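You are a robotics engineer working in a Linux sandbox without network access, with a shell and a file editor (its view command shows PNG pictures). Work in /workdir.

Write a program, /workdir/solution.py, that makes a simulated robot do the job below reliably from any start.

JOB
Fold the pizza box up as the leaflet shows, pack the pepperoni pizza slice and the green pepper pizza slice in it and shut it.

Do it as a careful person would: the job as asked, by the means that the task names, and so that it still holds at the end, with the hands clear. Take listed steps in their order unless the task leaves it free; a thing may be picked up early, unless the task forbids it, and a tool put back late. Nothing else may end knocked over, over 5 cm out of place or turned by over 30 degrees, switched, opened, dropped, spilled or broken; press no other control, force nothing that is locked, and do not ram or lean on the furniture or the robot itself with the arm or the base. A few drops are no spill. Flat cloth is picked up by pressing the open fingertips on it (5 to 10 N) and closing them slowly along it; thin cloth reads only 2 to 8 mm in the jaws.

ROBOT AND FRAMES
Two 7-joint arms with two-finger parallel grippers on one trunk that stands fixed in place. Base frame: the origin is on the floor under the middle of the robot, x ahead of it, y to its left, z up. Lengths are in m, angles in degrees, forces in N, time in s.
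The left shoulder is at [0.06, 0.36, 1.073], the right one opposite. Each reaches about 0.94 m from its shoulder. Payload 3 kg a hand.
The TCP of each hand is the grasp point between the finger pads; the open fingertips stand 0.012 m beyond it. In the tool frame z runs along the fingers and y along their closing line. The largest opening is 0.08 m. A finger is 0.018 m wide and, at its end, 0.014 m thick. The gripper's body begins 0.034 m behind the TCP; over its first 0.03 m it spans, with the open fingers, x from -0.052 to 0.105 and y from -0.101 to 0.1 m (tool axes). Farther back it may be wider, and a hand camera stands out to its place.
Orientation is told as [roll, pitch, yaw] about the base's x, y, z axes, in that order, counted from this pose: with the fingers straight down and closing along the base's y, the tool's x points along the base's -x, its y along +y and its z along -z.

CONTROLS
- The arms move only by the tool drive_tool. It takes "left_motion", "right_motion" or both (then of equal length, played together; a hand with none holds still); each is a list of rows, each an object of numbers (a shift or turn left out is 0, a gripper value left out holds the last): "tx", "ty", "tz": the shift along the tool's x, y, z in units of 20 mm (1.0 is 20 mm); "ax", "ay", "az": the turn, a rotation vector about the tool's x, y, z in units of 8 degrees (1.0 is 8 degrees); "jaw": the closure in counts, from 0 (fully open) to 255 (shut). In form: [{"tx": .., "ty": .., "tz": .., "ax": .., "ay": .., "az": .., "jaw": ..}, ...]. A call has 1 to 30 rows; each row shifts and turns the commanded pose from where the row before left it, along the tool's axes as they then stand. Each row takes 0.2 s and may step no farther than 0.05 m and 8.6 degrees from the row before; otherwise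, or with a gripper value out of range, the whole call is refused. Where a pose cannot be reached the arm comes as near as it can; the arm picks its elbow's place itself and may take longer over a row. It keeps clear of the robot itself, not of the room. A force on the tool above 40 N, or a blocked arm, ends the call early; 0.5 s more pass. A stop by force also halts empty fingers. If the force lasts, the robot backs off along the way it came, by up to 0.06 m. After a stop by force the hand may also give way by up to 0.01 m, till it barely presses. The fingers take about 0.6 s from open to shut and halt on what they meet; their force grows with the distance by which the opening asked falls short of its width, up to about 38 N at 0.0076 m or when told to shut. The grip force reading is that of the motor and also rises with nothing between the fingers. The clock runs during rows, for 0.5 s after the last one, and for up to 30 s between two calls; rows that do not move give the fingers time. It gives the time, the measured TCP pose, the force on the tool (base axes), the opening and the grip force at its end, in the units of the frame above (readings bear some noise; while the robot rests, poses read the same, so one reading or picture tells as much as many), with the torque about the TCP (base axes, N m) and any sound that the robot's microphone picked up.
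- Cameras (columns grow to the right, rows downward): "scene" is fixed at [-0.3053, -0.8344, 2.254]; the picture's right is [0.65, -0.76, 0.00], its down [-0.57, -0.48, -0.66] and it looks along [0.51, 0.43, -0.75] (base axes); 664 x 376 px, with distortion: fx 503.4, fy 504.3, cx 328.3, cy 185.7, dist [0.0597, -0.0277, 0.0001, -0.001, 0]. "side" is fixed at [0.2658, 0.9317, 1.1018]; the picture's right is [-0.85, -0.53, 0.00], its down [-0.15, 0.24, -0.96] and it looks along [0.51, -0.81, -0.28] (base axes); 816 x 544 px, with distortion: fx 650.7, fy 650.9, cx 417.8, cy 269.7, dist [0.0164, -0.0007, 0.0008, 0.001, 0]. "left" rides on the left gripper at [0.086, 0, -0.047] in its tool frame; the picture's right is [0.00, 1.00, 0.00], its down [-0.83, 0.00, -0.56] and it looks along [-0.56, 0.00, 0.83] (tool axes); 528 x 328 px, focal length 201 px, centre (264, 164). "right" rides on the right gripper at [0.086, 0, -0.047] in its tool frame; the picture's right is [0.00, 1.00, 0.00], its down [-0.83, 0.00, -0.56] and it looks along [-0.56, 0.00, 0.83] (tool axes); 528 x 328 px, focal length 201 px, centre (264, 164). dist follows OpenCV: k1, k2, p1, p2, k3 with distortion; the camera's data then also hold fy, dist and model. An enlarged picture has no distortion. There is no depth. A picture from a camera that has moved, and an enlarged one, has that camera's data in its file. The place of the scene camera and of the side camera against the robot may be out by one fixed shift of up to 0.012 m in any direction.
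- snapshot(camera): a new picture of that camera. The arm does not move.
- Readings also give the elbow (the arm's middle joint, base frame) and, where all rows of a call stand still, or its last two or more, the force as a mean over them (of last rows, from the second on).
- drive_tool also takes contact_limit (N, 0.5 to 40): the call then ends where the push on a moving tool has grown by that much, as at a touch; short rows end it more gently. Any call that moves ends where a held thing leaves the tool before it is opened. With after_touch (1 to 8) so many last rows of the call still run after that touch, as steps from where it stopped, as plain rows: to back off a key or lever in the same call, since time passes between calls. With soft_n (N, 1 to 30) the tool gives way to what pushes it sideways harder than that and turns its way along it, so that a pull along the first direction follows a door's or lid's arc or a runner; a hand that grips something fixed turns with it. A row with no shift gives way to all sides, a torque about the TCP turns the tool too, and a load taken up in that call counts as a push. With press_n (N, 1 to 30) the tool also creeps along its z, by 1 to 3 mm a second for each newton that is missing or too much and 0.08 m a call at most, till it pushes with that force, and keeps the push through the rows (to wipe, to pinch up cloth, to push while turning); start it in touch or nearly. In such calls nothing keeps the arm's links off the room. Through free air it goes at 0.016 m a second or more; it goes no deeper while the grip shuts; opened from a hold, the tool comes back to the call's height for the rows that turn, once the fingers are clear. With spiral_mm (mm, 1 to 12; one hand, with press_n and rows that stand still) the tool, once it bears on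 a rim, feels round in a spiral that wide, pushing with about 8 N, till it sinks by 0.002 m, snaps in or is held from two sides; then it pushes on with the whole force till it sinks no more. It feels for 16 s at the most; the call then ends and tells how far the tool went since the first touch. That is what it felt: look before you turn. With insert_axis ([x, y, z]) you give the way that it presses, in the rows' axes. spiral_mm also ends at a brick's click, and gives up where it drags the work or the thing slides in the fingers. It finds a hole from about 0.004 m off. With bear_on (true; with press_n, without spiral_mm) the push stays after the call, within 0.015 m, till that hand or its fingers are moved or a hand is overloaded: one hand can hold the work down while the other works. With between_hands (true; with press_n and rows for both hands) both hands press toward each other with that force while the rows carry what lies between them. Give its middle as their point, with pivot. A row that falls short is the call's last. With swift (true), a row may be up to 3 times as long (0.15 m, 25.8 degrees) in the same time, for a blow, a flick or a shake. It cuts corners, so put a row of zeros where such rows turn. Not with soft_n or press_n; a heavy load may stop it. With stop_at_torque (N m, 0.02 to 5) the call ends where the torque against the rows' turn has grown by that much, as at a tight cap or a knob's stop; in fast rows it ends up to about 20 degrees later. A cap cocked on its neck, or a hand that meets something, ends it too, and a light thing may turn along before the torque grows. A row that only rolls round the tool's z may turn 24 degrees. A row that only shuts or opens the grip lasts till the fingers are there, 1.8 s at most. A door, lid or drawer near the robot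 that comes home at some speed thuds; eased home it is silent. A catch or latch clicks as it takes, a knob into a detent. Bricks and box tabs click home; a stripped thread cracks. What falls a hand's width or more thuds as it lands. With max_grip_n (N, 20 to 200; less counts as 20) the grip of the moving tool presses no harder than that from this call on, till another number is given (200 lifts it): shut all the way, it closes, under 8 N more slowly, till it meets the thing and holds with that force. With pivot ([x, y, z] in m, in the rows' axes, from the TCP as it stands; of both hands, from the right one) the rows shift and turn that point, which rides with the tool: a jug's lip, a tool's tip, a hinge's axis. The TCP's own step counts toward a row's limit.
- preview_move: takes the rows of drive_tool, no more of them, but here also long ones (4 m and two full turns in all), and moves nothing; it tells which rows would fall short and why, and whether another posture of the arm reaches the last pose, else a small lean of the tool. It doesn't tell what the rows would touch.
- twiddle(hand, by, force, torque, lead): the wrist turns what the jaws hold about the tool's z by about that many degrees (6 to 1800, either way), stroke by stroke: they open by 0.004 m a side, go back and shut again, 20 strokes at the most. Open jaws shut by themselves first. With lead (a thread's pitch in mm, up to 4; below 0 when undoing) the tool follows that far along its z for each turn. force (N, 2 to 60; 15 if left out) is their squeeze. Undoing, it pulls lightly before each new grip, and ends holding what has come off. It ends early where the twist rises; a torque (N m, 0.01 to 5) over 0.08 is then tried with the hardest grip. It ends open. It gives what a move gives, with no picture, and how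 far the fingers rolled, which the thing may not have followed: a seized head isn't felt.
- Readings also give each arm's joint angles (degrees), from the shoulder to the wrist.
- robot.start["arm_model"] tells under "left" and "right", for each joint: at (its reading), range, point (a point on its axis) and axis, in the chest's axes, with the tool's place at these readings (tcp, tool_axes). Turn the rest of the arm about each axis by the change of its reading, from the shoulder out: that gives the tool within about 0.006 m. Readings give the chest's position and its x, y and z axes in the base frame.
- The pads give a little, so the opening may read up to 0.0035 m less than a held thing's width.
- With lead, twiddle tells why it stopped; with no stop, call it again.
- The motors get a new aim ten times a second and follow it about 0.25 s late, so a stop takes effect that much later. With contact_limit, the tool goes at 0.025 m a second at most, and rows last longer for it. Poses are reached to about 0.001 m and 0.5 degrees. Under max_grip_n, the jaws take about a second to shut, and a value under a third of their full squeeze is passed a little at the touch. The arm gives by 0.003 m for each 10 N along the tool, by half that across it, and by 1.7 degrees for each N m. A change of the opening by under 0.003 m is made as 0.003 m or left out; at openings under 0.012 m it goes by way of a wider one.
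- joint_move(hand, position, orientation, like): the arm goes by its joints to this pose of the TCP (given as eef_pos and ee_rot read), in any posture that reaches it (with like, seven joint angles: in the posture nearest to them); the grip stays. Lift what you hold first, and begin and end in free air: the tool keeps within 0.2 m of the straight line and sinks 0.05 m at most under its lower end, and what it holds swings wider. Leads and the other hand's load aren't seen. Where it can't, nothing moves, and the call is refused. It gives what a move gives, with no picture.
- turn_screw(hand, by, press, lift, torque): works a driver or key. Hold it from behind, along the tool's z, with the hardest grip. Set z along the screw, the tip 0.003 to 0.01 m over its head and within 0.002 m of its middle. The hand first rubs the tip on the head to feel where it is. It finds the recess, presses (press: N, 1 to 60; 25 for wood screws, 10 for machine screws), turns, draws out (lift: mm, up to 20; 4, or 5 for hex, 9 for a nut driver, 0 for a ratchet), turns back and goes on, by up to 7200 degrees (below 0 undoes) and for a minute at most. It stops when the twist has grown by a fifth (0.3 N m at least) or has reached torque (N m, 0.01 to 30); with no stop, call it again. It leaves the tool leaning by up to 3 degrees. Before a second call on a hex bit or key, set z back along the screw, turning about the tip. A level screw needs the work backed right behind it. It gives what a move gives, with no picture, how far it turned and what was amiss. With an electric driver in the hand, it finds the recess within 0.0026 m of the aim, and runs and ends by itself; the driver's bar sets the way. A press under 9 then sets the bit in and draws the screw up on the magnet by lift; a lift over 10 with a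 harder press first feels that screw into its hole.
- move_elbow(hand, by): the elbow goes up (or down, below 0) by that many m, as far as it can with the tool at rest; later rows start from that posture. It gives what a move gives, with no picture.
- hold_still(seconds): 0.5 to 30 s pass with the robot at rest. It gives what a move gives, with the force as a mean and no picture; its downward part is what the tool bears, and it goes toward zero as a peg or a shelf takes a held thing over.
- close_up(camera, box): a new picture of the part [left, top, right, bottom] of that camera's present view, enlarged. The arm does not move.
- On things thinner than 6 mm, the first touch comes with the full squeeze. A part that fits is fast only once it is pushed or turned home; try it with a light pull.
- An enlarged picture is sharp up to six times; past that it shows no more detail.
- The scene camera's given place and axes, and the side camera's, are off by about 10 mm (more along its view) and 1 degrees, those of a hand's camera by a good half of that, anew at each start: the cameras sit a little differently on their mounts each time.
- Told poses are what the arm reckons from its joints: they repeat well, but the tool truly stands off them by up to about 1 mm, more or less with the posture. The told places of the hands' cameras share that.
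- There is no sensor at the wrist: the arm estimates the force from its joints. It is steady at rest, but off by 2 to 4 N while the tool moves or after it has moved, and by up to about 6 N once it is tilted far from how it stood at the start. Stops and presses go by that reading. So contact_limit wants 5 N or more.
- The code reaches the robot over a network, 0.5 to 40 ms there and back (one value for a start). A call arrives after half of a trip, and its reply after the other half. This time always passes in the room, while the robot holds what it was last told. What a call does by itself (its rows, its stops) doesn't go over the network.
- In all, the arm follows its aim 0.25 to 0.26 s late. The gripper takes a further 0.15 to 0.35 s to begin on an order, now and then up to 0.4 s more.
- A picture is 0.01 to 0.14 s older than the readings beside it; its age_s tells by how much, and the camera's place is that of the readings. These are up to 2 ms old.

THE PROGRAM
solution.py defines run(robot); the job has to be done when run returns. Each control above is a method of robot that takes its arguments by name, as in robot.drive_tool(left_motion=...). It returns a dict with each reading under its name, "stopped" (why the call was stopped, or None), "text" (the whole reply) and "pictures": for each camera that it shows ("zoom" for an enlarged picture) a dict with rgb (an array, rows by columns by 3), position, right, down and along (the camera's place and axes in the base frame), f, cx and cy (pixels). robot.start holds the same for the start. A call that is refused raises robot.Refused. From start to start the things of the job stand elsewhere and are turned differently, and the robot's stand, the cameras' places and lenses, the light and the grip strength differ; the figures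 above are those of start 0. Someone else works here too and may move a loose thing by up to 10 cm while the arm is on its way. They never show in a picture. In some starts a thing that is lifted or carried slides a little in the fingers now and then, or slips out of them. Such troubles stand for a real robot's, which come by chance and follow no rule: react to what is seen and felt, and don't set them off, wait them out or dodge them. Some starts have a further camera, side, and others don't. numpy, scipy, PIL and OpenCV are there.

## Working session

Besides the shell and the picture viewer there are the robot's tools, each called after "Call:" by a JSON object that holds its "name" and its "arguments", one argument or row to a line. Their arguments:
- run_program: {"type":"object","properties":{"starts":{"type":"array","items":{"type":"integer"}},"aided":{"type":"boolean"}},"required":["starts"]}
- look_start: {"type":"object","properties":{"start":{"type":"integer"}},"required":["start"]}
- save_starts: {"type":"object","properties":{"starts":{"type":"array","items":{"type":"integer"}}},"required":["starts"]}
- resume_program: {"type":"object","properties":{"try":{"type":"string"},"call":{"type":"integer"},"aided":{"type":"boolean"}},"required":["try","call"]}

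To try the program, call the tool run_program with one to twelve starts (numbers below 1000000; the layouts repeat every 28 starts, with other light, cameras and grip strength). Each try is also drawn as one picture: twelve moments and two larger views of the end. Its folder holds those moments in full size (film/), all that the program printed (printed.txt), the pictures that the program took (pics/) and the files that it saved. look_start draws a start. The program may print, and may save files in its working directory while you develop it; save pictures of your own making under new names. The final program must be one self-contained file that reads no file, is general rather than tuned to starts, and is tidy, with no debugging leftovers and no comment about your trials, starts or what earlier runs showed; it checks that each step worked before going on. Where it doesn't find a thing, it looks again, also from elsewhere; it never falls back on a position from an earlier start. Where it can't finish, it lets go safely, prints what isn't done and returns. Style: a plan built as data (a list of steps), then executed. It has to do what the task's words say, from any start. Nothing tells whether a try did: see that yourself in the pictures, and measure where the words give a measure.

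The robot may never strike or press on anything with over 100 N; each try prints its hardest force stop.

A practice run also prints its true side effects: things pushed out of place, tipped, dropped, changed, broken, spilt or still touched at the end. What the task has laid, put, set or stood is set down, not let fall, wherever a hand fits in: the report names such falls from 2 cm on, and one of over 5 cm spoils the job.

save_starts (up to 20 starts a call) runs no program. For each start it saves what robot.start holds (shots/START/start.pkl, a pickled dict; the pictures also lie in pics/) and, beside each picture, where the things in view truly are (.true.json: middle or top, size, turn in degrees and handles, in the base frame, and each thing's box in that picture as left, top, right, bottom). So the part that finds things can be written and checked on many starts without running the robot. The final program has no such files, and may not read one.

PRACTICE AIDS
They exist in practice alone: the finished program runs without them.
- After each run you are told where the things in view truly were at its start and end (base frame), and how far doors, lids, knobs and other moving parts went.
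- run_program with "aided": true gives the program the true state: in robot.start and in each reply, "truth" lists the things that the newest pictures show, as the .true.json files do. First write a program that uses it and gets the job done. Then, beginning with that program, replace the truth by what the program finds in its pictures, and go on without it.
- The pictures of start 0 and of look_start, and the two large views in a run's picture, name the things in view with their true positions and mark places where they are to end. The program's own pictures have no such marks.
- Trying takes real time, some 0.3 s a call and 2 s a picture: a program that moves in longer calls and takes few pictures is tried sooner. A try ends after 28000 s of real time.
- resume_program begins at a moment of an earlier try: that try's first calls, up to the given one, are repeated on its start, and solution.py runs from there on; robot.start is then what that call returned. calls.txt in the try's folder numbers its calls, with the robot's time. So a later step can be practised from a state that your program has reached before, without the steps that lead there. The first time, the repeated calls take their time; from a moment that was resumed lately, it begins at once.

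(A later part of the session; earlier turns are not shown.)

```bash
cd /workdir; cat dev/ops.py
```

```text
DEBUG=False
def touch(r,h,pose,hover=10):
    r.move(h,pose.shifted(Z*hover)); r.move(h,pose.shifted(Z*2.5),step=4)
    r.move(h,pose.shifted(r.give(h,-6*Z)-Z),step=1.2)
    return pose.shifted(Z*(r.pose(h).p[2]-pose.p[2]))
def hold(r,h,B,at,R,gap,N,high=90):
    sp=lowest(R,gap)
    r.travel(h,B.pose((*at[:2],high),R,sp,gap))
    p=touch(r,h,B.pose(at,R,sp))
    r.move(h,p.shifted(r.give(h,-N*Z)),step=2); return p
def letgo(r,h,hp,up=80):
    r.move(h,hp.shifted(Z*2),step=4); r.shift(h,Z*up)
def lift_side(r,B,s,hp,K='left',F='right',N=11,v=10,top=60,lean=15):
    R=grip(-90,(V,s*1),(U,-lean)); sp=(9,-s*24,12); gap=20
    r.travel(K,B.pose((s*146,v,60),R,sp,gap))
    p=touch(r,K,B.pose((s*144,v,0),R,sp)); z=B.local(p.p+p.R@sp)[2]
    r.move(K,B.pose((s*141,v,z+0.1),R,sp),step=2)
    r.settle(K,B.pose((s*141,v,z+0.1),R,sp)); r.st(K,'near')
    off=r.aim[K].p-r.pose(K).p
    def at(th,n,t=0):
        d=B.way(s*cos(th),0,sin(th)); nn=B.way(-s*sin(th),0,cos(th))
        return B.pose((s*(91.5+48*cos(th)),v,z+0.1+48*sin(th)-max(0,th-35)*0.1),R,sp).shifted(off+r.give(K,-n*d+t*nn))
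    r.play({K:r.line(K,[at(0,N,-1)],1),F:r.aim[F].towards(hp.shifted(r.give(F,-22*Z+B.way(s*N*0.4,0,0))),0.4,8)}); r.st(K,'push')
    r.play({K:[at(2,N,2),at(6,N,4),at(12,N,5),at(20,N,5),at(28,N,5),at(36,N*.9,5)]+[at(a,8,5) for a in range(44,top+1,8)]}); r.st(K,'lift')
    r.look("up")
    r.play({K:[at(a,0,0) for a in range(top-8,top//2-5,-8)]})
    r.shift(K,B.way(s*15,0,0)); r.shift(K,B.way(0,0,50))
def side_pose(B,s,th,v,R,sp,rad=38):
    if th<90: P=(91.5+48*cos(th)+1.5*sin(th),max(1,1.5+48*sin(th)-11))
    else:
        rr=37+(rad-37)*min(1,(th-90)/30); P=(91.5+rr*cos(th)+1.5*sin(th),1.5+rr*sin(th)-1.5*cos(th))
    return B.pose((s*P[0],v,P[1]),R,sp)
def fold_side(r,B,s,a0,top,K='left',v=65,lean=0,wait=0,first=True,extra=0):
    R=grip(-90,(U,-lean)); sp=(0,-s*24,12)
    at=lambda th,t: side_pose(B,s,th,v,R,sp).shifted(r.give(K,t*B.way(-s*sin(th),0,cos(th))))
    if first:
        p=at(a0,0).shifted(B.way(s*6,0,0))
        r.travel(K,p.shifted(Z*50,20)); r.move(K,p,step=15)
    r.play({K:r.line(K,[at(a,6+(extra*max(0,a-127)/33)) for a in np.linspace(a0+5,top,int((top-a0)/7))],8)}); r.st(K,'fold')
    if wait: r.call('hold_still',seconds=wait)
    r.look('over')
    r.play({K:r.line(K,[at(a,0) for a in np.linspace(top-5,top/2-12,10)],8)})
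    r.look('rest')


TIP=np.array([(x,y,0) for x in(-9,9) for y in(-14,14)],float)
def ear_pose(B,s,e,beta,R,alpha=84,rad=36,z=13):
    up=vec(s*cos(alpha),0,sin(alpha)); inw=vec(-s*sin(alpha),0,cos(alpha))
    along=e*V*cos(beta)+inw*sin(beta); n=-e*V*sin(beta)+inw*cos(beta)
    P=vec(s*91.5,e*93.2,1.5)+up*(z-1.5)+rad*along-(1.5+((TIP@R.T)@n).max())*n
    P[2]=z+rad*along[2]
    return B.pose(P,R),B.way(*n)
def fold_ear(r,B,h,s,e,top=145,wait=8,b0=-20,alpha=84):
    R=grip(0 if s<0 else 180,(U,-e*17),(V,s*7))
    at=lambda b,t=0:(lambda p,n:p.shifted(r.give(h,t*n)))(*ear_pose(B,s,e,b,R,alpha))
    p=at(b0); r.travel(h,p.shifted(Z*55,0)); r.move(h,p,step=15)
    r.play({h:r.line(h,[at(b,1.2) for b in np.linspace(b0+8,top,18)],10)}); r.st(h,'ear')
    if wait: r.call('hold_still',seconds=wait)
    r.look('earover')
    r.play({h:r.line(h,[at(b) for b in np.linspace(top-8,top/2-5,7)],12)})
    r.shift(h,Z*55); r.look('earrest')
def lift_front(r,B,F,u=0,N=7,L=102.5,top=80):
    R=grip(180,(U,-1)); gap=20; sp=(0,-24,12)
    r.travel(F,B.pose((u,-102.5-L,60),R,sp,gap))
    p=touch(r,F,B.pose((u,-101.5-L,0),R,sp)); z=B.local(p.p+p.R@sp)[2]
    r.move(F,B.pose((u,-98-L,z+0.1),R,sp),step=2)
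    r.settle(F,B.pose((u,-98-L,z+0.1),R,sp)); r.st(F,'near')
    off=r.aim[F].p-r.pose(F).p
    def at(th,n,t=0):
        d=B.way(0,-cos(th),sin(th)); nn=B.way(0,sin(th),cos(th))
        l=L-min(0.17*th,5)
        return B.pose((u,-96.5-l*cos(th)-1.5*sin(th),z+0.1+l*sin(th)-np.clip((th-35)*0.3,0,10)),R,sp).shifted(off+r.give(F,-n*d+t*nn))
    r.move(F,at(0,N,-1),step=1); r.st(F,'push')
    r.play({F:[at(a,N,min(a,2.5)) for a in np.arange(0.5,20,1.3)]+[at(a,N*min(1,(100-a)/60),2.5) for a in range(22,top+1,4)]}); r.st(F,'lift')
    r.call('hold_still',seconds=5)
    r.look('up')
    r.play({F:[at(a,0,0) for a in range(top-7,top//2-8,-8)]})
    r.shift(F,B.way(0,-15,30)); r.look('rest')
def pinch_side(r,B,K,v=70):
    R=grip(-90,(U,-15))
    r.travel(K,B.pose((-88,v,100),R,gap=40)); r.move(K,B.pose((-89,v,28),R),step=15)
    r.move(K,B.pose((-91.5,v,28),R,gap=0)); r.call('hold_still',seconds=1); r.st(K,'pinch')
    r.shift(K,r.give(K,-12*Z),step=2); r.st(K,'press')
def roll_front(r,B,F,u=-45,g=56,lean=15,a0=38):
    R=grip(180,(U,lean)); toe=vec(0,-g/2-14,12); heel=vec(0,-g/2,12); mid=(toe+heel)/2
    def on(H,d,n,rad,t=0):
        h=max((R@(c-mid))@n for c in(toe,heel))
        return B.pose(H+rad*d-(1.5+h)*n,R,mid).shifted(r.give(F,t*B.way(*n)))
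    up=lambda th,t=0: on(vec(u,-96.5,1.5),vec(0,-cos(th),sin(th)),vec(0,sin(th),cos(th)),90,t)
    over=lambda f,t=0: on(vec(u,-96.5-7*f/90,49.5),vec(0,sin(f),cos(f)),vec(0,cos(f),-sin(f)),41,t)
    p=up(a0); r.travel(F,p.shifted(B.way(0,-10,30),g)); r.move(F,p,step=15)
    r.move(F,*[up(a,2) for a in range(a0+6,91,8)],*[over(f,5) for f in range(8,91,8)],step=10); r.st(F,'over'); r.look('over',(0,-90,40),110,('side',))
    def jaws(hv,hz,ov,l):
        gap=(hv-ov)/cos(l); return B.pose((u,hv,hz),grip(180,(U,l)),(0,-gap/2,12),gap).shifted(r.give(F,-4*Z))
    S=[(-68,52,-68-g*cos(lean),lean),(-72,42,-112,12),(-63,38,-101,10),(-65,28,-99,6),(-73,22,-99,3),(-81,20,-99,0)]
    for a,b in zip(S,S[1:]):
        a,b=vec(*a),vec(*b); n=max(2,int(round(abs((a[0]-a[2])-(b[0]-b[2]))/4)))
        P=[]
        for k in range(1,n+1):
            gap=jaws(*(a+(b-a)*k/n)).gap
            for j in (2,1,0):
                p=jaws(*(a+(b-a)*(k-j/3)/n)); p.gap=gap; P.append(p)
        r.play({F:P}); r.st(F,'s'); r.look('s',(0,-90,40),110,('side',))
    r.shift(F,0*Z,0); r.call('hold_still',seconds=1); r.st(F,'shut'); r.look('shut',(0,-90,40),110,('side',))
def front(r,B,F,u=-50,N=10,L=104.5):
    RR=lambda l: grip(180,(U,l)); toe=lambda g: vec(0,-g/2-14,12); sp=toe(20); R=RR(-1)
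    r.travel(F,B.pose((u,-102.5-L,60),R,sp,20))
    p=touch(r,F,B.pose((u,-101.5-L,0),R,sp)); z=B.local(p.p+p.R@sp)[2]
    r.move(F,B.pose((u,-98-L,z+0.1),R,sp),step=2)
    r.settle(F,B.pose((u,-98-L,z+0.1),R,sp)); r.st(F,'near')
    off=r.aim[F].p-r.pose(F).p
    def at(th,n,t=0):
        d=B.way(0,-cos(th),sin(th)); nn=B.way(0,sin(th),cos(th)); l=L-min(0.12*th,1.5)-np.clip((th-45)*0.4,0,12)
        return B.pose((u,-96.5-l*cos(th)-1.5*sin(th),z+0.1+l*sin(th)),RR(np.clip((th-6)*1.2,-1,22)),sp).shifted(off+r.give(F,-n*d+t*nn))
    r.move(F,at(0,0,-3),at(0,N+3,-3),step=1); r.st(F,'push')
    flat=lambda *a: Pose(at(*a).p+at(*a).R@sp-at(0,0).R@sp,at(0,0).R)
    r.play({F:[flat(a,N+3,min(a,2.5)) for a in np.arange(0.5,22,1.3)]+[flat(22,N+3,2.5)]*8}); r.st(F,'stroke'); r.look('stroke')
    r.play({F:[flat(a,n,0) for a,n in((18,8),(14,6),(10,3),(7,-2),(4,-4),(0,-3))]}); r.look('back')
    r.move(F,at(0,-2,-3),at(0,N,-3),step=1); r.st(F,'push')
    r.play({F:[at(a,N,min(a,2.5)) for a in np.arange(0.5,20,1.3)]+[at(a,N*np.clip((70-a)/50,0,1),2.5) for a in range(22,47,4)]}); r.st(F,'lift'); r.look('l45',(0,-90,40),110,('side',))
    r.play({F:[at(a,N*np.clip((70-a)/50,0,1),2.5) for a in range(50,91,4)]}); r.st(F,'up'); r.look('l90',(0,-90,40),110,('side',))
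    def steps(S,make):
        P=[]
        for a,b in zip(S,S[1:]):
            a,b=vec(*a),vec(*b); n=max(1,int(round(abs(make(*a).gap-make(*b).gap)/4)),int(np.linalg.norm(make(*a).p-make(*b).p)/12))
            for k in range(1,n+1):
                gap=make(*(a+(b-a)*k/n)).gap
                for j in (2,1,0):
                    p=make(*(a+(b-a)*(k-j/3)/n)); p.gap=gap; P.append(p)
        return P
    tp=lambda v,z,g,l: B.pose((u,v,z),RR(l),toe(g),g)
    r.play({F:steps([(-97,93,20,22),(-78,88,40,30),(-61,76,58,38)],tp)}); r.st(F,'over'); r.look('over',(0,-90,40),110,('side',))
    def jaws(ov,oz,g,l): return B.pose((u,ov,oz),RR(l),(0,g/2,12),g)
    S=[(-118,32,58,38),(-98,38,42,38),(-98,38,42,18),(-98,37,42,0),(-98.5,28,38,0),(-99,20,30,0),(-99,13,22,0),(-99,11,16,0)]
    for a,b in zip(S,S[1:]):
        r.play({F:r.line(F,steps([a,b],jaws),10,4)}); r.st(F,'s'); r.look('s',(0,-90,40),110,('side',))
    r.shift(F,0*Z,0); r.call('hold_still',seconds=1); r.st(F,'shut'); r.look('shut',(0,-90,40),110,('side',))
    for l in(6,12,0):
        p=jaws(-98.5,12,14,l); p.gap=None
        r.move(F,p,angle=2); r.st(F,l); r.look('rock',(0,-90,40),110,('side',))
def fold_panel(r,B,h,H,o,L,R,sp,gap,top,wait,N=11,hp=None,F='right',FN=25,key=None):
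    H=vec(*H); o=vec(*o)
    P=lambda a,z: B.pose(H+o*a+Z*z,R,sp)
    p=P(L+6,60); p.gap=gap; r.travel(h,p)
    p=touch(r,h,P(L+4.5,0)); z=B.local(p.p+p.R@sp)[2]
    r.move(h,P(L+1.5,z+0.1),step=2); r.settle(h,P(L+1.5,z+0.1)); r.st(h,'near')
    off=r.aim[h].p-r.pose(h).p
    def at(th,n,t=0):
        d=B.way(*(o*cos(th)+Z*sin(th))); nn=B.way(*(Z*cos(th)-o*sin(th))); rr=0.8*L
        if th<90: q=P(L*cos(th)+1.5*sin(th)*(th>55),z+0.1+min(L*sin(th),rr))
        else: q=P(rr*cos(th)+1.5*sin(th),z+1.5+rr*sin(th)-1.5*cos(th))
        return q.shifted(off+r.give(h,-n*d+t*nn))
    paths={h:r.line(h,[at(0,0,-2),at(0,N,-2)],1)}
    if hp: paths[F]=r.aim[F].towards(hp.shifted(r.give(F,-FN*Z+B.way(*o)*N*0.4)),0.6,8)
    r.play(paths); r.st(h,'push')
    r.play({h:[at(a,N,min(a,5)) for a in (1,2,4,6,9,12,16,20,24,28,32,36,40,45,50)]}); r.st(h,'lift'); r.look('l50',(0,230,20))
    if key and r.ang(key)<35: raise SystemExit
    r.play({h:[at(a,N*np.clip((80-a)/30,0,1),6) for a in np.linspace(56,top,int((top-56)/6))]}); r.st(h,'over')
    r.call('hold_still',seconds=wait); r.look('over',(0,230,20))
    r.play({h:r.line(h,[at(a,0,0) for a in np.linspace(top-5,top*0.6-18,10)],8)})
    r.shift(h,B.way(*(o*4+Z*50))); r.look('rest',(0,230,20))
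class Crimp:
    """One finger bears on the card inside a crease while the other folds the panel outside it."""
    def __init__(c,r,B,h,H,o,yaw,key):
        c.r,c.B,c.h,c.H,c.o,c.key=r,B,h,vec(*H),vec(*o),key; c.R0=grip(yaw); c.sy=np.sign(c.R0[:,1]@c.o); c.axis=np.cross(c.o,Z); c.off=0*Z; c.dR=np.eye(3)
    def pose(c,x,z,gap):
        a=min(np.degrees(np.arcsin((z-2.5)/gap)),np.degrees(np.arcsin((z-0.9)/(gap+13.6))))
        return c.B.pose(c.H+c.o*x+Z*z,turn(c.axis,a)@c.R0,(0,c.sy*gap/2,12))
    def seat(c,x,z,P):
        r,h=c.r,c.h; c.P=P
        want=c.pose(x,z,80)
        r.move(h,want.shifted(Z*20,80)); p=touch(r,h,want,8)
        tilt=turn(c.B.way(*c.axis),1.7*P*0.03)
        r.move(h,Pose(p.p+r.give(h,-P*Z),tilt@p.R),step=2)
        now=r.pose(h); c.dR=r.aim[h].R@now.R.T
        r.move(h,Pose(r.aim[h].p+(want.p-now.p)*(1,1,0),c.dR@want.R))
        c.st('seat')
        c.off=r.aim[h].p-want.p; c.dR=r.aim[h].R@want.R.T; c.at=(x,z,80); c.ask=80
    def now(c):
        r,h=c.r,c.h; p=r.pose(h); g=r.gap(h); L=lambda y:(lambda q:np.array([(q-c.H)@c.o,q[2]]))(c.B.local(p.p+p.R@vec(0,c.sy*y,12)))
        return L(g/2),L(-g/2),g
    def st(c,tag):
        r,h=c.r,c.h; t,q,g=c.now()
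        r.zoom('scene',c.B.point(*c.H),120); r.true()
        print('  ',r.n,tag,'toe',t,'heel',q,'F',np.array([r.force(h)@c.B.way(*c.o),r.force(h)[2]]),'T %.2f'%(np.array(r.read[h+'_torque'])@c.B.way(*c.axis)),'ask %.1f w %.1f %.1f'%(r.aim[h].gap or 0,g,r.read[h+'_grip_force']),r.ang(c.key),c.B.local(r.B.origin)[:2])
    def go(c,x,z,short,tag='',n=3):
        r,h=c.r,c.h; heel=c.now()[1]
        g=np.hypot(x-heel[0],z-heel[1]); c.ask=min(c.ask,g-short); P=[]
        c.off=c.off+r.give(h,-Z*np.clip(c.P-r.force(h)[2],-6,6)*0.5)
        for k in range(1,n+1):
            p=c.pose(*(vec(*c.at)+(vec(x,z,g)-c.at)*k/n)); P.append(Pose(p.p+c.off,c.dR@p.R,c.ask))
        c.at=(x,z,g); ok=r.play({h:P}); c.st(tag); return ok
    def leave(c):
        r,h=c.r,c.h; p=r.pose(h); r.move(h,p.shifted(Z*1.5),step=3)
def crimp(r,B,h,H,o,yaw,L,top,wait,key,P=24,where=(0,230,20),G=11):
    c=Crimp(r,B,h,H,o,yaw,key)
    r.travel(h,c.pose(L+3,0,80).shifted(Z*70))
    c.seat(L+2.5,0,14); short=1
    c.go(L,0,short,'grab'); c.P=P; c.off=c.off+r.give(h,-6*Z)
    for t in (2,3,6,12,17,22,27,32,37,42,47,52,57):
        N=r.read[h+'_grip_force']
        short=np.clip(short+np.clip((G-N)/3.5,-1.5,1.8),3.3,9)
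        c.go(L*cos(t)-1.0,L*sin(t),short,'t%d'%t,n=2)
    r.call('hold_still',seconds=2)
    g=r.gap(h); p=c.pose(L*cos(30)+3,18,g+12); r.move(h,Pose(p.p+c.off,c.dR@p.R,g+12),step=4)
    c.leave(); r.shift(h,Z*10,80); c.B=B=r.look('mid',where,120); th0=r.ang(key)
    o=vec(*o); rr=0.72*L
    def at(t,push=0):
        if t<90: x,z=L*cos(t)+1.5*sin(t),min(5+max(0,L*(sin(t)-sin(th0))),rr+1.5)
        else: x,z=rr*cos(t)+1.5*sin(t),1.5+rr*sin(t)-1.5*cos(t)
        return B.pose(c.H+o*x+Z*z,c.R0,(0,c.sy*40,12)).shifted(r.give(h,push*B.way(*(Z*cos(t)-o*sin(t)))))
    r.move(h,at(th0).shifted(B.way(*o)*4+Z*8),at(th0).shifted(B.way(*o)*4),step=8)
    r.play({h:r.line(h,[at(t,6) for t in np.linspace(th0+4,top,int((top-th0)/6))],8)}); c.st('over')
    r.call('hold_still',seconds=wait); r.look('over',where,120)
    r.play({h:r.line(h,[at(t) for t in np.linspace(top-5,0.6*top-18,10)],8)}); r.shift(h,Z*50); r.look('rest',where,120)
def raise_lid(r,B,K,N=5,top=93):
    R=grip(-90,(U,-12)); sp=vec(-9,0,12); L=232.7
    P=lambda v,z: B.pose((0,v,z),R,sp)
    r.move(K,P(96.5+L+6,60).shifted(0*Z,50),P(96.5+L+4,2),step=15); r.settle(K,P(96.5+L+4,1.2))
    def at(t,n):
        low=np.clip((t-8)*0.5,0,16); d=B.way(0,cos(t),sin(t))
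        return P(96.5+L*cos(t)+1.5*sin(t)-low*0.21*(t<78),1.2+L*sin(t)-low).shifted(r.give(K,-n*d))
    r.move(K,at(0,N),step=1.5); r.st(K,'push')
    for a,b in((0,12),(12,30),(30,60),(60,top)):
        r.play({K:[at(t,N*np.clip((50-t)/25,0,1)) for t in np.linspace(a,b,13)[1:]]}); r.st(K,b); r.look('lid',(0,120,90),220)
def lid_pose(B,psi,R,sp,rad=168,back=0):
    d=vec(0,-sin(psi),cos(psi)); n=vec(0,cos(psi),sin(psi))
    return B.pose(vec(0,96.5,49.7)+rad*d+(1.5+back)*n,R,sp)
def pack(r,B,F,name,v,ask):
    r.zoom('scene',1000*np.array(r.T[name]['centre']) if name in r.T else vec(700,-300,760),200); t=r.T[name]
    S=Frame((*(1000*np.array(t['centre'][:2])),752),t['yaw']); yaw=min((-90,90),key=lambda y:abs(wrap(S.yaw+y-40)))
    R=grip(yaw); r.travel(F,S.pose((0,0,70),R,gap=76)); r.move(F,S.pose((0,0,4),R),step=15); r.settle(F,S.pose((0,0,4),R))
    for g in ask:
        r.shift(F,0*Z,g); r.call('hold_still',seconds=0.6); r.st(F,'ask %.1f'%g,S)
    r.shift(F,Z*30,step=5); r.zoom('scene',r.pose(F).p,100); print(r.T[name]); r.call('hold_still',seconds=0.6); r.st(F,'up',S)
    r.shift(F,Z*70)
    R=grip(0 if abs(wrap(S.yaw+yaw))<90 else 180)
    r.move(F,B.pose((0,v,100),R),step=25,angle=6); r.move(F,B.pose((0,v,14),R),step=12); r.move(F,B.pose((0,v,7.3),R),step=3); r.st(F,'down')
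    r.shift(F,0*Z,60); r.shift(F,Z*90,step=20); r.look('packed'); print(r.T[name])
def carry(r,h,pose,step,angle=6):
    for k in range(6):
        if r.move(h,pose,step=step,angle=angle): return
        r.st(h,'stopped')
        if 'held thing' not in r.read['stopped']: break
    raise SystemExit
def pack(r,B,F,name,v,ask):
    r.zoom('scene',vec(700,-300,760),200); t=r.T[name]
    S=Frame((*(1000*np.array(t['centre'][:2])),752),t['yaw']); yaw=min((-90,90),key=lambda y:abs(wrap(S.yaw+y-40)))
    R=grip(yaw); r.travel(F,S.pose((0,0,70),R,gap=76)); r.move(F,S.pose((0,0,4),R),step=15); r.settle(F,S.pose((0,0,4),R))
    for g in ask:
        r.shift(F,0*Z,g); r.call('hold_still',seconds=0.6); r.st(F,'ask %.1f'%g,S)
    carry(r,F,S.pose((0,0,30),R),5); r.st(F,'up',S)
    carry(r,F,S.pose((0,0,100),R),15)
    R=grip(0 if abs(wrap(S.yaw+yaw))<90 else 180)
    carry(r,F,B.pose((0,v,100),R),25); carry(r,F,B.pose((0,v,14),R),12); carry(r,F,B.pose((0,v,7.6),R),3); r.st(F,'down')
    r.shift(F,0*Z,59); r.shift(F,Z*90,step=20); r.look('packed'); print(r.T[name])
def swing_lid(r,B,K,s=1,top=45,at=240):
    def P(t,gap=None):
        d=vec(0,cos(t),sin(t)); n=vec(0,-sin(t),cos(t))
        return B.pose(vec(s*87,96.5,1.5)+(at-96.5)*d+16*n,grip(-90,(U,t-20)),gap=gap)
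    r.travel(K,P(0,36).shifted(Z*60)); r.move(K,P(0),step=15); r.move(K,P(0,0)); r.call('hold_still',seconds=1); r.st(K,'pinch')
    r.play({K:[P(t) for t in np.arange(3,top+1,3)]}); r.call('hold_still',seconds=4); r.look('swung',(0,150,60),200)
    r.play({K:[P(t) for t in np.linspace(top,top*0.45,5)]}); r.shift(K,0*Z,30); r.shift(K,-r.aim[K].R[:,2]*50); r.look('rest',(0,150,60),200)
def push_lid(r,B,K,t0,top=92):
    R=grip(-90,(U,-25)); sp=vec(-9,0,12); L=232.7
    def at(t,out=0):
        low=np.interp(t,(20,50,90),(20,22,12)); lean=np.interp(t,(20,60,90),(28,15,0))
        return B.pose((0,96.5+L*cos(t)+1.5*sin(t)-low*np.tan(np.radians(lean))+out,1.5+L*sin(t)-low),grip(-90,(U,-lean)),sp)
    p=at(t0,14); p.gap=50; r.travel(K,p.shifted(B.way(0,40,70))); r.move(K,p,step=15)
    r.play({K:r.line(K,[at(t) for t in np.arange(t0,top+1,3)],15)}); r.st(K,'lid up'); r.look('up',(0,120,90),220)
def overfold(r,B,h,H,o,yaw,L,top,wait,key,where=(0,230,20)):
    c=Crimp(r,B,h,H,o,yaw,key); th0=r.ang(key)
    o=vec(*o); rr=0.72*L
    def at(t,push=0):
        if t<90: x,z=L*cos(t)+1.5*sin(t),min(5+max(0,L*(sin(t)-sin(20))),rr+1.5)
        else: x,z=rr*cos(t)+1.5*sin(t),1.5+rr*sin(t)-1.5*cos(t)
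        return B.pose(c.H+o*x+Z*z,c.R0,(0,c.sy*40,12)).shifted(r.give(h,push*B.way(*(Z*cos(t)-o*sin(t)))))
    r.travel(h,at(th0).shifted(B.way(*o)*6+Z*50,80))
    r.move(h,at(th0).shifted(B.way(*o)*6),step=8)
    r.play({h:r.line(h,[at(t,6) for t in np.linspace(th0+4,top,int((top-th0)/6))],8)}); c.st('over')
    r.call('hold_still',seconds=wait); r.look('over',where,120)
    r.play({h:r.line(h,[at(t) for t in np.linspace(top-5,0.6*top-18,10)],8)}); r.shift(h,Z*50); r.look('rest',where,120)
def shut_lid(r,B,K,F):
    r.move(F,r.pose(F)); r.shift(F,0*Z,30); r.shift(F,Z*50); r.shift(F,B.way(0,-150,50))
    R=grip(-90,(U,60))
    r.travel(F,B.pose((0,-130,70),R,gap=50)); r.move(F,B.pose((0,-103,24),R),step=10); r.st(F,'block')
    B=r.look('free',(0,30,90),200,('scene',))
    R=grip(-90); sp=vec(-9,0,12)
    rad=lambda p: np.interp(p,(0,45,90),(170,140,135))
    for a,b in((3,35),(35,45),(45,55),(55,65),(65,72),(72,78),(78,84),(84,90)):
        ok=r.move(K,*[lid_pose(B,p,R,sp,rad(p)) for p in np.linspace(a,b,6)],step=8); r.st(K,b); r.st(F,b); B=r.look('c%d'%b,(0,30,60),170,('scene',))
        if not ok or np.linalg.norm(r.force(K))>14: break
    r.call('hold_still',seconds=10); r.look('held',(0,30,60),170,('scene',))
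    for k in range(3):
        r.shift(K,Z*12,step=3); r.look('free',(0,30,60),170,('scene',))
    r.shift(K,B.way(0,50,130)); r.call('hold_still',seconds=5);r.look('free',(0,30,60),170,('scene',))
```

```bash
cd /workdir; cat dev/ops2.py; for n in 12 13 14 16 22 23 24 25; do echo "--- e$n"; cat dev/e$n.py; done; cat dev/offl.py dev/layouts.py dev/rect.py dev/tile.py dev/last.sh
```

```text
def folds(r):
    M={'back wall':'back wall','lid':'lid','flap':'lid flap','left wing':'left lid wing','right wing':'right lid wing'}
    return {k:r.ang(v) for k,v in M.items() if v in r.T}
GRAB=lambda B,gap=None,z=28: B.pose((-91.5,-40,z),grip(90,(U,20)),gap=gap)
def grab_tray(r,B,F):
    r.travel(F,GRAB(B,30,110)); r.move(F,GRAB(B),step=15); r.shift(F,0*Z,0); r.call('hold_still',seconds=1); r.st(F,'pinch')
def press_tray(r,B,F,N=8):
    r.move(F,GRAB(B).shifted(r.give(F,-N*Z)),step=2); r.st(F,'press')
def move_tray(r,B,F,goal):
    n=int(max(abs(goal.yaw-B.yaw)/5,np.linalg.norm(goal.origin-B.origin)/15,1))+1
    ok=r.play({F:r.line(F,[GRAB(Frame(B.origin+(goal.origin-B.origin)*k/n,B.yaw+(goal.yaw-B.yaw)*k/n)).shifted(Z*0.5) for k in range(n+1)])}); r.st(F,'moved',goal)
def raise_lid(r,B,K,F):
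    L=270.5; sp=vec(-9,0,12)
    def at(t,out=0):
        low=np.interp(t,(10,50,90),(26,24,18)); lean=np.interp(t,(20,60,90),(30,18,5))
        return B.pose((0,96.5+L*cos(t)+1.5*sin(t)-low*np.tan(np.radians(lean))+out,1.5+L*sin(t)-low),grip(-90,(U,-lean)),sp,50)
    r.travel(K,at(10,40).shifted(Z*60))
    r.play({F:[GRAB(B.turned(vec(0,-98,0),U,a)) for a in range(2,13,2)]}); r.st(F,'tilt'); r.look('tilt',(0,150,40),230,('side','scene')); print(r.T['lid flap']['centre'])
    r.move(K,at(9,30),at(9),step=10)
    r.play({F:[GRAB(B.turned(vec(0,-98,0),U,a)) for a in range(10,-1,-2)]}); press_tray(r,B,F); r.look('under',(0,150,40),230)
    r.play({K:[at(t) for t in np.arange(10,96,3)]}); r.st(K,'up'); r.call('hold_still',seconds=8); r.look('up',(0,120,90),230)
    r.play({K:[at(t) for t in np.arange(90,42,-5)]}); r.move(K,at(45,40).shifted(Z*40)); r.look('rest',(0,120,90),230)
def pinch_fold(r,B,K,name,at,R,top,f):
    P=lambda a,gap=None: panel(B,name,{**f,name:a}).pose((*at,1.5),R,gap=gap)
    back=lambda p,d: p.shifted(-p.R[:,2]*d)
    r.travel(K,back(P(0,70),70)); r.move(K,P(0),step=15); r.move(K,P(0,0)); r.call('hold_still',seconds=0.8); r.st(K,'pinch')
    for a in (30,60,top):
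        r.move(K,*[P(x) for x in np.linspace(a-30 if a<top else 60,a,7)[1:]]); r.st(K,a); r.st('right','')
    r.call('hold_still',seconds=8); r.look('over',(0,150,110),180)
    r.play({K:[P(a) for a in np.linspace(top,0.6*top,7)[1:]]}); r.shift(K,0*Z,30); r.move(K,back(r.aim[K],70),step=20); r.look('rest',(0,150,110),180)
def pack2(r,B,F,name,v,ask=(64,60,56.5,53)):
    r.zoom('scene',vec(700,-300,760),200); t=r.T[name]
    S=Frame((*(1000*np.array(t['centre'][:2])),752),t['yaw']); yaw=min((-90,90),key=lambda y:abs(wrap(S.yaw+y-40)))
    R=grip(yaw); r.travel(F,S.pose((0,0,70),R,gap=76)); r.move(F,S.pose((0,0,4),R),step=15); r.settle(F,S.pose((0,0,4),R))
    for g in ask:
        r.shift(F,0*Z,g); r.call('hold_still',seconds=0.6)
    carry(r,F,S.pose((0,0,30),R),5); r.st(F,'up',S)
    carry(r,F,S.pose((0,0,100),R),15)
    R=grip(0)
    carry(r,F,B.pose((0,v-20,100),R),25); carry(r,F,B.pose((0,v,60),R),12); carry(r,F,B.pose((0,v,14),R),12); carry(r,F,B.pose((0,v,7.6),R),3); r.st(F,'down')
    r.shift(F,0*Z,59); r.shift(F,Z*50,step=20); r.shift(F,B.way(0,-30,50)); r.look('packed'); print(r.T[name])
def cup(B,s,f,out=0,lam=65,tilt=0,g=33,St=285,cam=1,depth=27):
    R=turn(V,-s*lam)@turn(U,tilt)@tool(Z,cam*V)
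    sy=np.sign(R[0,1])*s
    return panel(B,'lid',f).pose((s*(88.5+out),St,depth),R,vec(0,sy*g/2,12),gap=g)
back=lambda p,d,gap=None: p.shifted(-p.R[:,2]*d,gap)
def grasp_panel(r,B,h,name,at,R,f,top):
    P=lambda a,gap=None: panel(B,name,{**f,name:a}).pose((*at,1.5),R,gap=gap)
    r.travel(h,back(P(0,70),60),then=[P(top/2),P(top)]); r.move(h,P(0),step=15); r.move(h,P(0,0)); r.call('hold_still',seconds=0.8); r.st(h,'pinch')
    return P
def bend(r,h,P,top,wait=8,rest=0.58,other=None):
    for a,b in ((0,30),(30,60),(60,top)):
        r.move(h,*[P(x) for x in np.linspace(a,b,7)[1:]]); r.st(h,b)
        if other: r.st(other,'')
    r.call('hold_still',seconds=wait); r.look('over',(0,200,110),180)
    r.move(h,*[P(a) for a in np.linspace(top,rest*top,7)[1:]])
def release(r,h,d=60):
    r.shift(h,0*Z,30); r.move(h,back(r.aim[h],d),step=20)
def lid_at(psi):
    w=np.interp(psi,(0,97,115,125),(0,84,89,90)); return {'back wall':w,'lid':psi-w}
def tuck(r,B,psi0,end=152):
    S={'left':1,'right':-1}
    def at(h,psi,off=0):
        f=lid_at(psi); p=cup(B,S[h],f,out=np.interp(psi,(85,118),(15,-1.5))+off,lam=np.interp(psi,(37,130),(105,65)))
        return p
    for h in HANDS: r.travel(h,back(at(h,psi0,15),40),30)
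    r.play({h:r.line(h,[at(h,psi0,15),at(h,psi0)],12) for h in HANDS}); r.look('c',(0,150,110),220,('scene',))
    for a,b in ((psi0,85),(85,118),(118,130),(130,140),(140,end)):
        r.play({h:[at(h,x) for x in np.linspace(a,b,int((b-a)/2.5)+2)[1:]] for h in HANDS}); r.st('left',b); r.st('right',b); r.look('c%d'%b,(0,50,110),200,('side','scene') if b>145 else ('scene',))
def cradle(B,s,psi,wing,rad=24,lam=97,tilt=15,St=283,cam=-1,extra=0):
    R=turn(V,-s*lam)@turn(U,tilt)@tool(Z,cam*-s*U*-1)
    n=vec(s*sin(wing),0,-cos(wing)); tips=np.array([(x,y,12) for x in(-9,9) for y in(-14,14)],float); spot=tips[np.argmin(tips@R.T@n)]
    return panel(B,'lid',lid_at(psi)).pose(vec(s*(87+rad*cos(wing)+extra),St,1.5+rad*sin(wing))+1.5*n,R,spot,0)
def tuck(r,B,psi0,w0,end=152,top=91):
    S={'left':1,'right':-1}
    def at(h,psi):
        k=np.interp(psi,(80,112),(0,1))
        return cradle(B,S[h],psi,w0+(top-w0)*k,extra=-1.5*min(1,3*k),tilt=np.interp(psi,(37,150),(15,25)))
    for h in HANDS: r.travel(h,back(at(h,psi0),40),30,then=[at(h,90),at(h,150)])
    r.play({h:r.line(h,[at(h,psi0)],12) for h in HANDS}); r.look('c',(0,150,110),220,('scene',))
    for a,b in ((psi0,80),(80,95),(95,112),(112,130),(130,140),(140,end)):
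        r.play({h:[at(h,x) for x in np.linspace(a,b,int((b-a)/2.5)+2)[1:]] for h in HANDS}); r.st('left',b); r.st('right',b); r.look('c%d'%b,(0,50,110),200,('side','scene') if b>145 else ('scene',))
def flap_pose(B,beta,phi,rad=21,u=10):
    R=grip(90,(U,12)); sp=vec(9*np.sign(R[1,0]),0,12)
    return panel(B,'flap',{'back wall':90,'lid':beta,'flap':phi}).pose((u,327.7+rad,0),panel(B,'flap',{'back wall':90,'lid':beta,'flap':phi}).axes.T@B.axes@R,sp,50)
BLOCK=lambda B,out=0,z=30: B.pose((-10,98+out,z),grip(90,(U,-20)),(9,0,12),70)
def finish(r,B,K,F,b0=60):
    r.travel(F,BLOCK(B,35,200)); r.look('a',(0,0,60),170,('scene',)); r.move(F,BLOCK(B,35,110),BLOCK(B,25),BLOCK(B,1),step=12); r.st(F,'block')
    p=flap_pose(B,b0,60); r.travel(K,p.shifted(B.way(0,-15,110))); r.look('a',(0,0,60),170,('scene',)); r.move(K,p.shifted(B.way(0,-10,20))); r.move(K,p,step=10); r.look('f',(0,0,60),170,('side','scene'))
    def at(b,phi,N): return flap_pose(B,b,phi).shifted(r.give(K,B.way(0,N,0)))
    for seg in ([(b0,60,0),(b0+2,80,4),(b0+5,92,7),(b0+8,102,8)],[(b0+8,102,8),(76,103,8)],[(76,103,8),(82,100,8)]):
        r.move(K,*[at(*(vec(*a)+(vec(*b)-a)*k/4)) for a,b in zip(seg,seg[1:]) for k in range(1,5)],step=4); r.st(K,seg[-1]); r.st(F,''); r.look('f',(0,0,60),170,('side','scene'))
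    r.shift(K,B.way(0,-14,3),step=4); r.look('f',(0,0,60),170,('scene',)); r.shift(K,Z*45)
    R=grip(90,(U,0)); r.move(K,B.pose((10,-65,95),R)); r.move(K,B.pose((10,-68,51),R).shifted(r.give(K,-8*Z)),step=3); r.st(K,'down'); r.st(F,''); r.look('down',(0,0,60),170,('side','scene'))
    r.shift(K,Z*15,step=3); r.shift(K,Z*80); r.look('up',(0,0,60),170,('scene',))
    r.shift(F,B.way(0,20,0),step=4); r.shift(F,Z*80); r.travel(K,Pose((450,520,1100),grip(0))); r.travel(F,Pose((450,-300,1050),grip(90)))
    r.look('free',(0,0,60),170,('side','scene')); r.call('hold_still',seconds=30); r.look('free',(0,0,60),170,('side','scene'))
def astride(B,beta,g,reach,tau,cam=1,u=0):
    R=turn(U,tau)@tool(Z,cam*U); sy=np.sign(R[1,1])
    return panel(B,'lid',{'back wall':90,'lid':beta}).pose((u,327.7+reach,g*sin(tau)),R,(0,sy*g/2,12),g)
def finish(r,B,K,b0=60):
    A=lambda *a: astride(B,*a,cam=CAM)
    p=A(b0-4,80,22,20); r.travel(K,p.shifted(Z*110),then=[A(90,60,0,0)]); r.move(K,p,step=15)
    for seg in ([(b0-4,80,22,20),(66,80,21,20)],[(66,80,21,20),(68,50,-6.5,20)],[(68,50,-6.5,20),(76,50,-6.5,20)],[(76,50,-6.5,20),(82,50,-6.5,20)],[(82,50,-6.5,20),(83,60,4,12)],[(83,60,4,12),(88,60,0,0)]):
        r.move(K,*[A(*(vec(*a)+(vec(*b)-a)*k/6)) for a,b in zip(seg,seg[1:]) for k in range(1,7)],step=4); r.st(K,seg[-1]); r.look('f',(0,0,60),170,('side',))
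    r.shift(K,Z*6); r.move(K,A(86,30,-22,0)); r.move(K,A(90,30,-22,0).shifted(r.give(K,-10*Z)),step=2); r.st(K,'down'); r.look('down',(0,0,60),170,('side',))
    r.call('hold_still',seconds=5)
    r.shift(K,Z*15,step=3); r.shift(K,Z*120); r.look('up',(0,0,60),170,('side',))
    r.call('hold_still',seconds=30); r.look('free',(0,0,60),170,('scene','side'))
CAM=1
BLOCK=lambda B,out=0,z=30: B.pose((0,98+out,z),grip(-90,(U,-35)),(-9,0,12),70)
--- e12
def run(robot):
    r=Rig(robot); B=r.look('s'); K,F='left','right'
    r.travel(K,B.pose((0,250,150),grip(-90)))
    hp=hold(r,F,B,(0,-20,3),grip(-90,(U,38)),20,22); r.st(F)
    for s in(-1,1):
        lift_side(r,B,s,hp); B=r.look('rel')
        r.shift(K,B.way(-s*30,120,40))
    letgo(r,F,hp)
    hp=hold(r,F,B,(0,-70,3),grip(180,(U,22)),20,25); r.st(F)
    for s in(1,-1):
        B=r.look('pre')
        fold_side(r,B,s,22,141,wait=20,extra=12); r.shift(K,B.way(s*8,0,0)); r.shift(K,B.way(0,20,60)); B=r.look('free')
    for s in(-1,1):
        fold_ear(r,r.B,K,s,1,grip(-90,(U,-15)),top=140,wait=10,b0=-40)
    r.shift(K,B.way(-50,100,40))
    r.look('end',cams=('scene','side'))
--- e13
def run(robot):
    r=Rig(robot); B=r.look('s'); K,F='left','right'
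    r.shift(K,B.way(0,100,40))
    r.aim[F]=r.pose(F)
    letgo(r,F,r.pose(F),60); B=r.look('s')
    hp=hold(r,F,B,(0,-125,3),grip(180,(U,20)),20,20,60); r.st(F)
    for s in(-1,1):
        fold_ear(r,r.B,K,s,1)
    letgo(r,F,hp,80); r.shift(F,B.way(0,-60,0))
    hp=hold(r,K,r.B,(0,135,3),grip(0,(U,-20)),20,20,70); r.st(K)
    for s in(-1,1):
        fold_ear(r,r.B,F,s,-1)
    r.shift(F,B.way(-50,-100,40))
    r.look('end',cams=('scene','side'))
--- e14
HIDE[:]=["back ear"]
def run(robot):
    r=Rig(robot); B=r.look('s'); K,F='left','right'
    r.shift(F,B.way(0,-30,40))
    letgo(r,K,r.pose(K),70); B=r.look('s')
    pinch_side(r,B,K); B=r.look('pinched')
    front(r,B,F)
    r.shift(F,0*Z,40); r.shift(F,B.way(0,0,60)); r.shift(F,B.way(0,-100,0))
    r.look('end',cams=('scene','side'))
--- e16
HIDE[:]=["back ear"]
def run(robot):
    r=Rig(robot); r.B=Frame((640,86,740),-3); B=r.look('s',cams=('side',)); K,F='left','right'
    r.aim[F]=B.pose((-50,-91,11),grip(180))
    r.st(F)
    def go(v,z,l,tag=''):
        r.move(F,B.pose((-50,v,z),grip(180,(U,l))),angle=2,step=2); r.st(F,(v,z,l)); r.look('rock',(0,-90,40),110,('side',))
        t=r.T; print('     ',[t[k]['now'] for k in('front wall','wall top','inner wall')])
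    for v,z,l in((-88,13,0),(-86,14,6),(-86,14,12),(-86,15,18),(-86,15,24),(-86,14,12),(-86,14,0),(-86,14,-8),(-84,16,8),(-84,16,20),(-90,12,0)):
        go(v,z,l)
    r.shift(F,0*Z,40); r.look('end',cams=('side',))
--- e22
HIDE[:]=["ear","front wall","inner","top","side"]
def run(robot):
    r=Rig(robot); r.B=Frame((640,86,740),-3); B=r.look('s'); K,F='left','right'
    r.shift(K,Z*60); r.move(K,r.aim[K].shifted(B.way(0,200,0)))
    grab_tray(r,B,F); B=r.look('held')
    raise_lid(r,B,K,F)
    G=Frame((620,150,740),20); move_tray(r,B,F,G); press_tray(r,G,F); B=r.look('moved',(0,100,90),230)
    f={'back wall':50,'lid':5}
    for s,n in((1,'right wing'),(-1,'left wing')):
        pinch_fold(r,G,K,n,(s*105,290),tool(-(cos(30)*V+s*sin(30)*U),V),97,f)
    pinch_fold(r,G,K,'flap',(5,349),tool(-(cos(20)*V+sin(20)*U),U),113,{'back wall':45,'lid':3})
    r.travel(K,Pose((480,480,1050),grip(0)))
    G2=Frame((620,150,740),80); move_tray(r,G,F,G2); r.shift(F,0*Z,30); r.shift(F,Z*80); B=r.look('moved',(0,100,90),230)
    pack2(r,r.B,F,'green pepper pizza slice',41)
    pack2(r,r.B,F,'pepperoni pizza slice',-31)
--- e23
HIDE[:]=["ear","front wall","inner","top","side"]
def run(robot):
    r=Rig(robot); r.B=B=Frame((645,120,740),80); K,F='left','right'
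    press_tray(r,B,F); r.look('moved',(0,100,90),230)
    f=folds(r); print(f)
    WT=lambda s,t=70: tool(-(cos(t)*V+s*sin(t)*U),V)
    P=grasp_panel(r,B,K,'right wing',(102,282),WT(1),f,100); bend(r,K,P,100,other=F); release(r,K); r.look('rest',(0,200,110),180)
    r.shift(F,0*Z,30); r.shift(F,Z*80); r.travel(F,Pose((450,-250,1000),grip(90)))
    G=lambda gap=None,z=28: B.pose((91.5,-20,z),grip(90),gap=gap)
    r.travel(K,G(30,120)); r.move(K,G(),step=15); r.shift(K,0*Z,0); r.call('hold_still',seconds=1); r.shift(K,r.give(K,-8*Z),step=2); r.st(K,'hold')
    r.look('held',(0,200,110),180); f=folds(r)
    P=grasp_panel(r,B,F,'left wing',(-102,282),WT(-1),f,100); bend(r,F,P,100,other=K); release(r,F); r.look('rest',(0,200,110),180)
    r.shift(K,0*Z,30); r.shift(K,Z*80); r.travel(K,Pose((480,520,1050),grip(0))); B=r.look('free',(0,100,90),230)
    pack2(r,B,F,'green pepper pizza slice',41)
    pack2(r,B,F,'pepperoni pizza slice',-31)
--- e24
HIDE[:]=["ear","front wall","inner","top","side"]
def run(robot):
    r=Rig(robot); r.B=B=Frame((646,120.6,740),80.1); K,F='left','right'
    r.move(F,r.aim[F].shifted(vec(0,-250,30)))
    tuck(r,B,30,57)
    r.play({h:r.line(h,[back(r.aim[h],40)],8) for h in HANDS}); r.look('free',(0,50,110),200,('side','scene'))
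    r.call('hold_still',seconds=10); r.look('free',(0,50,110),200,('side','scene'))
--- e25
HIDE[:]=["ear","front wall","inner","top","side"]
def run(robot):
    r=Rig(robot); r.B=B=Frame((648,120.7,740),80); K,F='left','right'
    r.travel(F,BLOCK(B,35,200)); r.move(F,BLOCK(B,35,110),BLOCK(B,25)); r.move(F,BLOCK(B,0.5),step=6); r.st(F,'block')
    finish(r,B,K)
import os; os.makedirs('/tmp/o',exist_ok=True); os.chdir('/tmp/o')
exec(open('/workdir/src/a_base.py').read()+open('/workdir/src/b_box.py').read()+open('/workdir/dev/armmodel.txt').read()+open('/workdir/dev/hooks.py').read())
print=_print
d=pickle.load(open('/workdir/shots/1/start.pkl','rb'))
class _R: start=d
rig=Rig(_R)
def clear2(pl,pr,ql=None,qr=None,sw=15):
    rig.read=dict(d); m=[]
    for h,p,q in(('left',pl,ql),('right',pr,qr)):
        if q is None: q,e=rig.arms[h].posture(p,sw); m.append(round(e,1))
        rig.read[h+'_joint angles']=q; rig.read[h+'_grip_width']=(p.gap or 20)/1000
    return clearance(rig),m
def panelpts(B,folds,names=None,d=6):
    out=[]
    for n,(par,c,w,o) in PANELS.items():
        if names and n not in names: continue
        o=np.array(o,float); P=panel(B,n,folds)
        pts=np.vstack([_seg(a,b,int(np.linalg.norm(a-b)/d)+2) for a,b in zip(o,np.roll(o,-1,0))])
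        g=np.stack(np.meshgrid(np.arange(o[:,0].min(),o[:,0].max(),12),np.arange(o[:,1].min(),o[:,1].max(),12)),-1).reshape(-1,2)
        g=g[[cv2.pointPolygonTest(o.astype(np.float32),tuple(map(float,p)),False)>0 for p in g]].reshape(-1,2)
        pts=np.vstack([pts,g]); out.append(P.origin+np.c_[pts,np.full(len(pts),1.5)]@P.axes.T)
    return np.vstack(out)
def bodydist(pts,pose):
    L=(pts-pose.p)@pose.R; out=[]
    for b in HB[1:]+[((24,80),(-8,8),(-78,-62))]:
        b=np.array(b,float); d=np.maximum(b[:,0]-L,L-b[:,1]); out.append((np.linalg.norm(np.maximum(d,0),axis=1)+np.minimum(d.max(1),0)).min())
    return round(min(out)-1.5)
TRAY={'left side':90,'right side':90,'left front ear':90,'right front ear':90,'left back ear':86,'right back ear':86,'front wall':90,'wall top':85,'inner wall':95}
def trace(h,poses,sw=15):
    q=None; Q=[]; M=[]
    for p in reversed(poses):
        q,m=rig.arms[h].posture(p,sw,q); Q.append(q); M.append(m)
    Q=np.array(Q[::-1]); rg=rig.arms[h].range
    return Q,round(max(M),1),round(float(np.minimum(Q-rg[:,0],rg[:,1]-Q).min())),round(float(Q[:,5].min()))
import json,glob
LAY={}
for n in range(28):
    T={}
    for f in glob.glob(f'/workdir/shots/{n}/pics/*.true.json'):
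        d_=json.load(open(f))
        for t in (d_ if isinstance(d_,list) else d_.get('things',d_)): T[t['name']]=t
    LAY[n]=T
import numpy as np, json, cv2
from PIL import Image
def load(f):
    d=json.load(open(f[:-4]+'.json')); d={k:(np.array(v) if isinstance(v,list) else v) for k,v in d.items()}
    d['rgb']=np.array(Image.open(f).convert('RGB')); return d
def proj(c,P):
    d=P-c['position']; z=d@c['along']; x=d@c['right']/z; y=d@c['down']/z
    if 'dist' in c:
        k1,k2,p1,p2,k3=c['dist']; r2=x*x+y*y; k=1+k1*r2+k2*r2*r2+k3*r2**3
        x,y=x*k+2*p1*x*y+p2*(r2+2*x*x),y*k+p1*(r2+2*y*y)+2*p2*x*y
    return np.stack([c['cx']+c['f']*x,c['cy']+c.get('fy',c['f'])*y],-1)
def rectify(c,o,yaw,xr,yr,res,z=0.743):
    xs=np.arange(xr[0],xr[1],res); ys=np.arange(yr[0],yr[1],res)
    Y,X=np.meshgrid(ys,xs); a=np.radians(yaw)
    P=np.stack([o[0]+X*np.cos(a)-Y*np.sin(a),o[1]+X*np.sin(a)+Y*np.cos(a),X*0+z],-1)
    uv=proj(c,P).astype(np.float32)-0.5
    return cv2.remap(c['rgb'],uv[...,0],uv[...,1],cv2.INTER_CUBIC)
import sys
from PIL import Image
# tile.py cols width files...
cols=int(sys.argv[1]); w=int(sys.argv[2]); fs=sys.argv[3:]
ims=[Image.open(f).convert('RGB') for f in fs]
ims=[i.resize((w,int(i.size[1]*w/i.size[0])),Image.LANCZOS) for i in ims]
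h=max(i.size[1] for i in ims); rows=(len(ims)+cols-1)//cols
W=Image.new('RGB',(w*cols,h*rows))
from PIL import ImageDraw
d=ImageDraw.Draw(W)
for k,i in enumerate(ims):
    W.paste(i,(w*(k%cols),h*(k//cols))); d.text((w*(k%cols)+2,h*(k//cols)+2),fs[k].split('/')[-1][:-4],fill=(255,255,0))
W.save('/workdir/dev/a.png')
#!/bin/bash
ls -d /workdir/runs/* | tail -1
```

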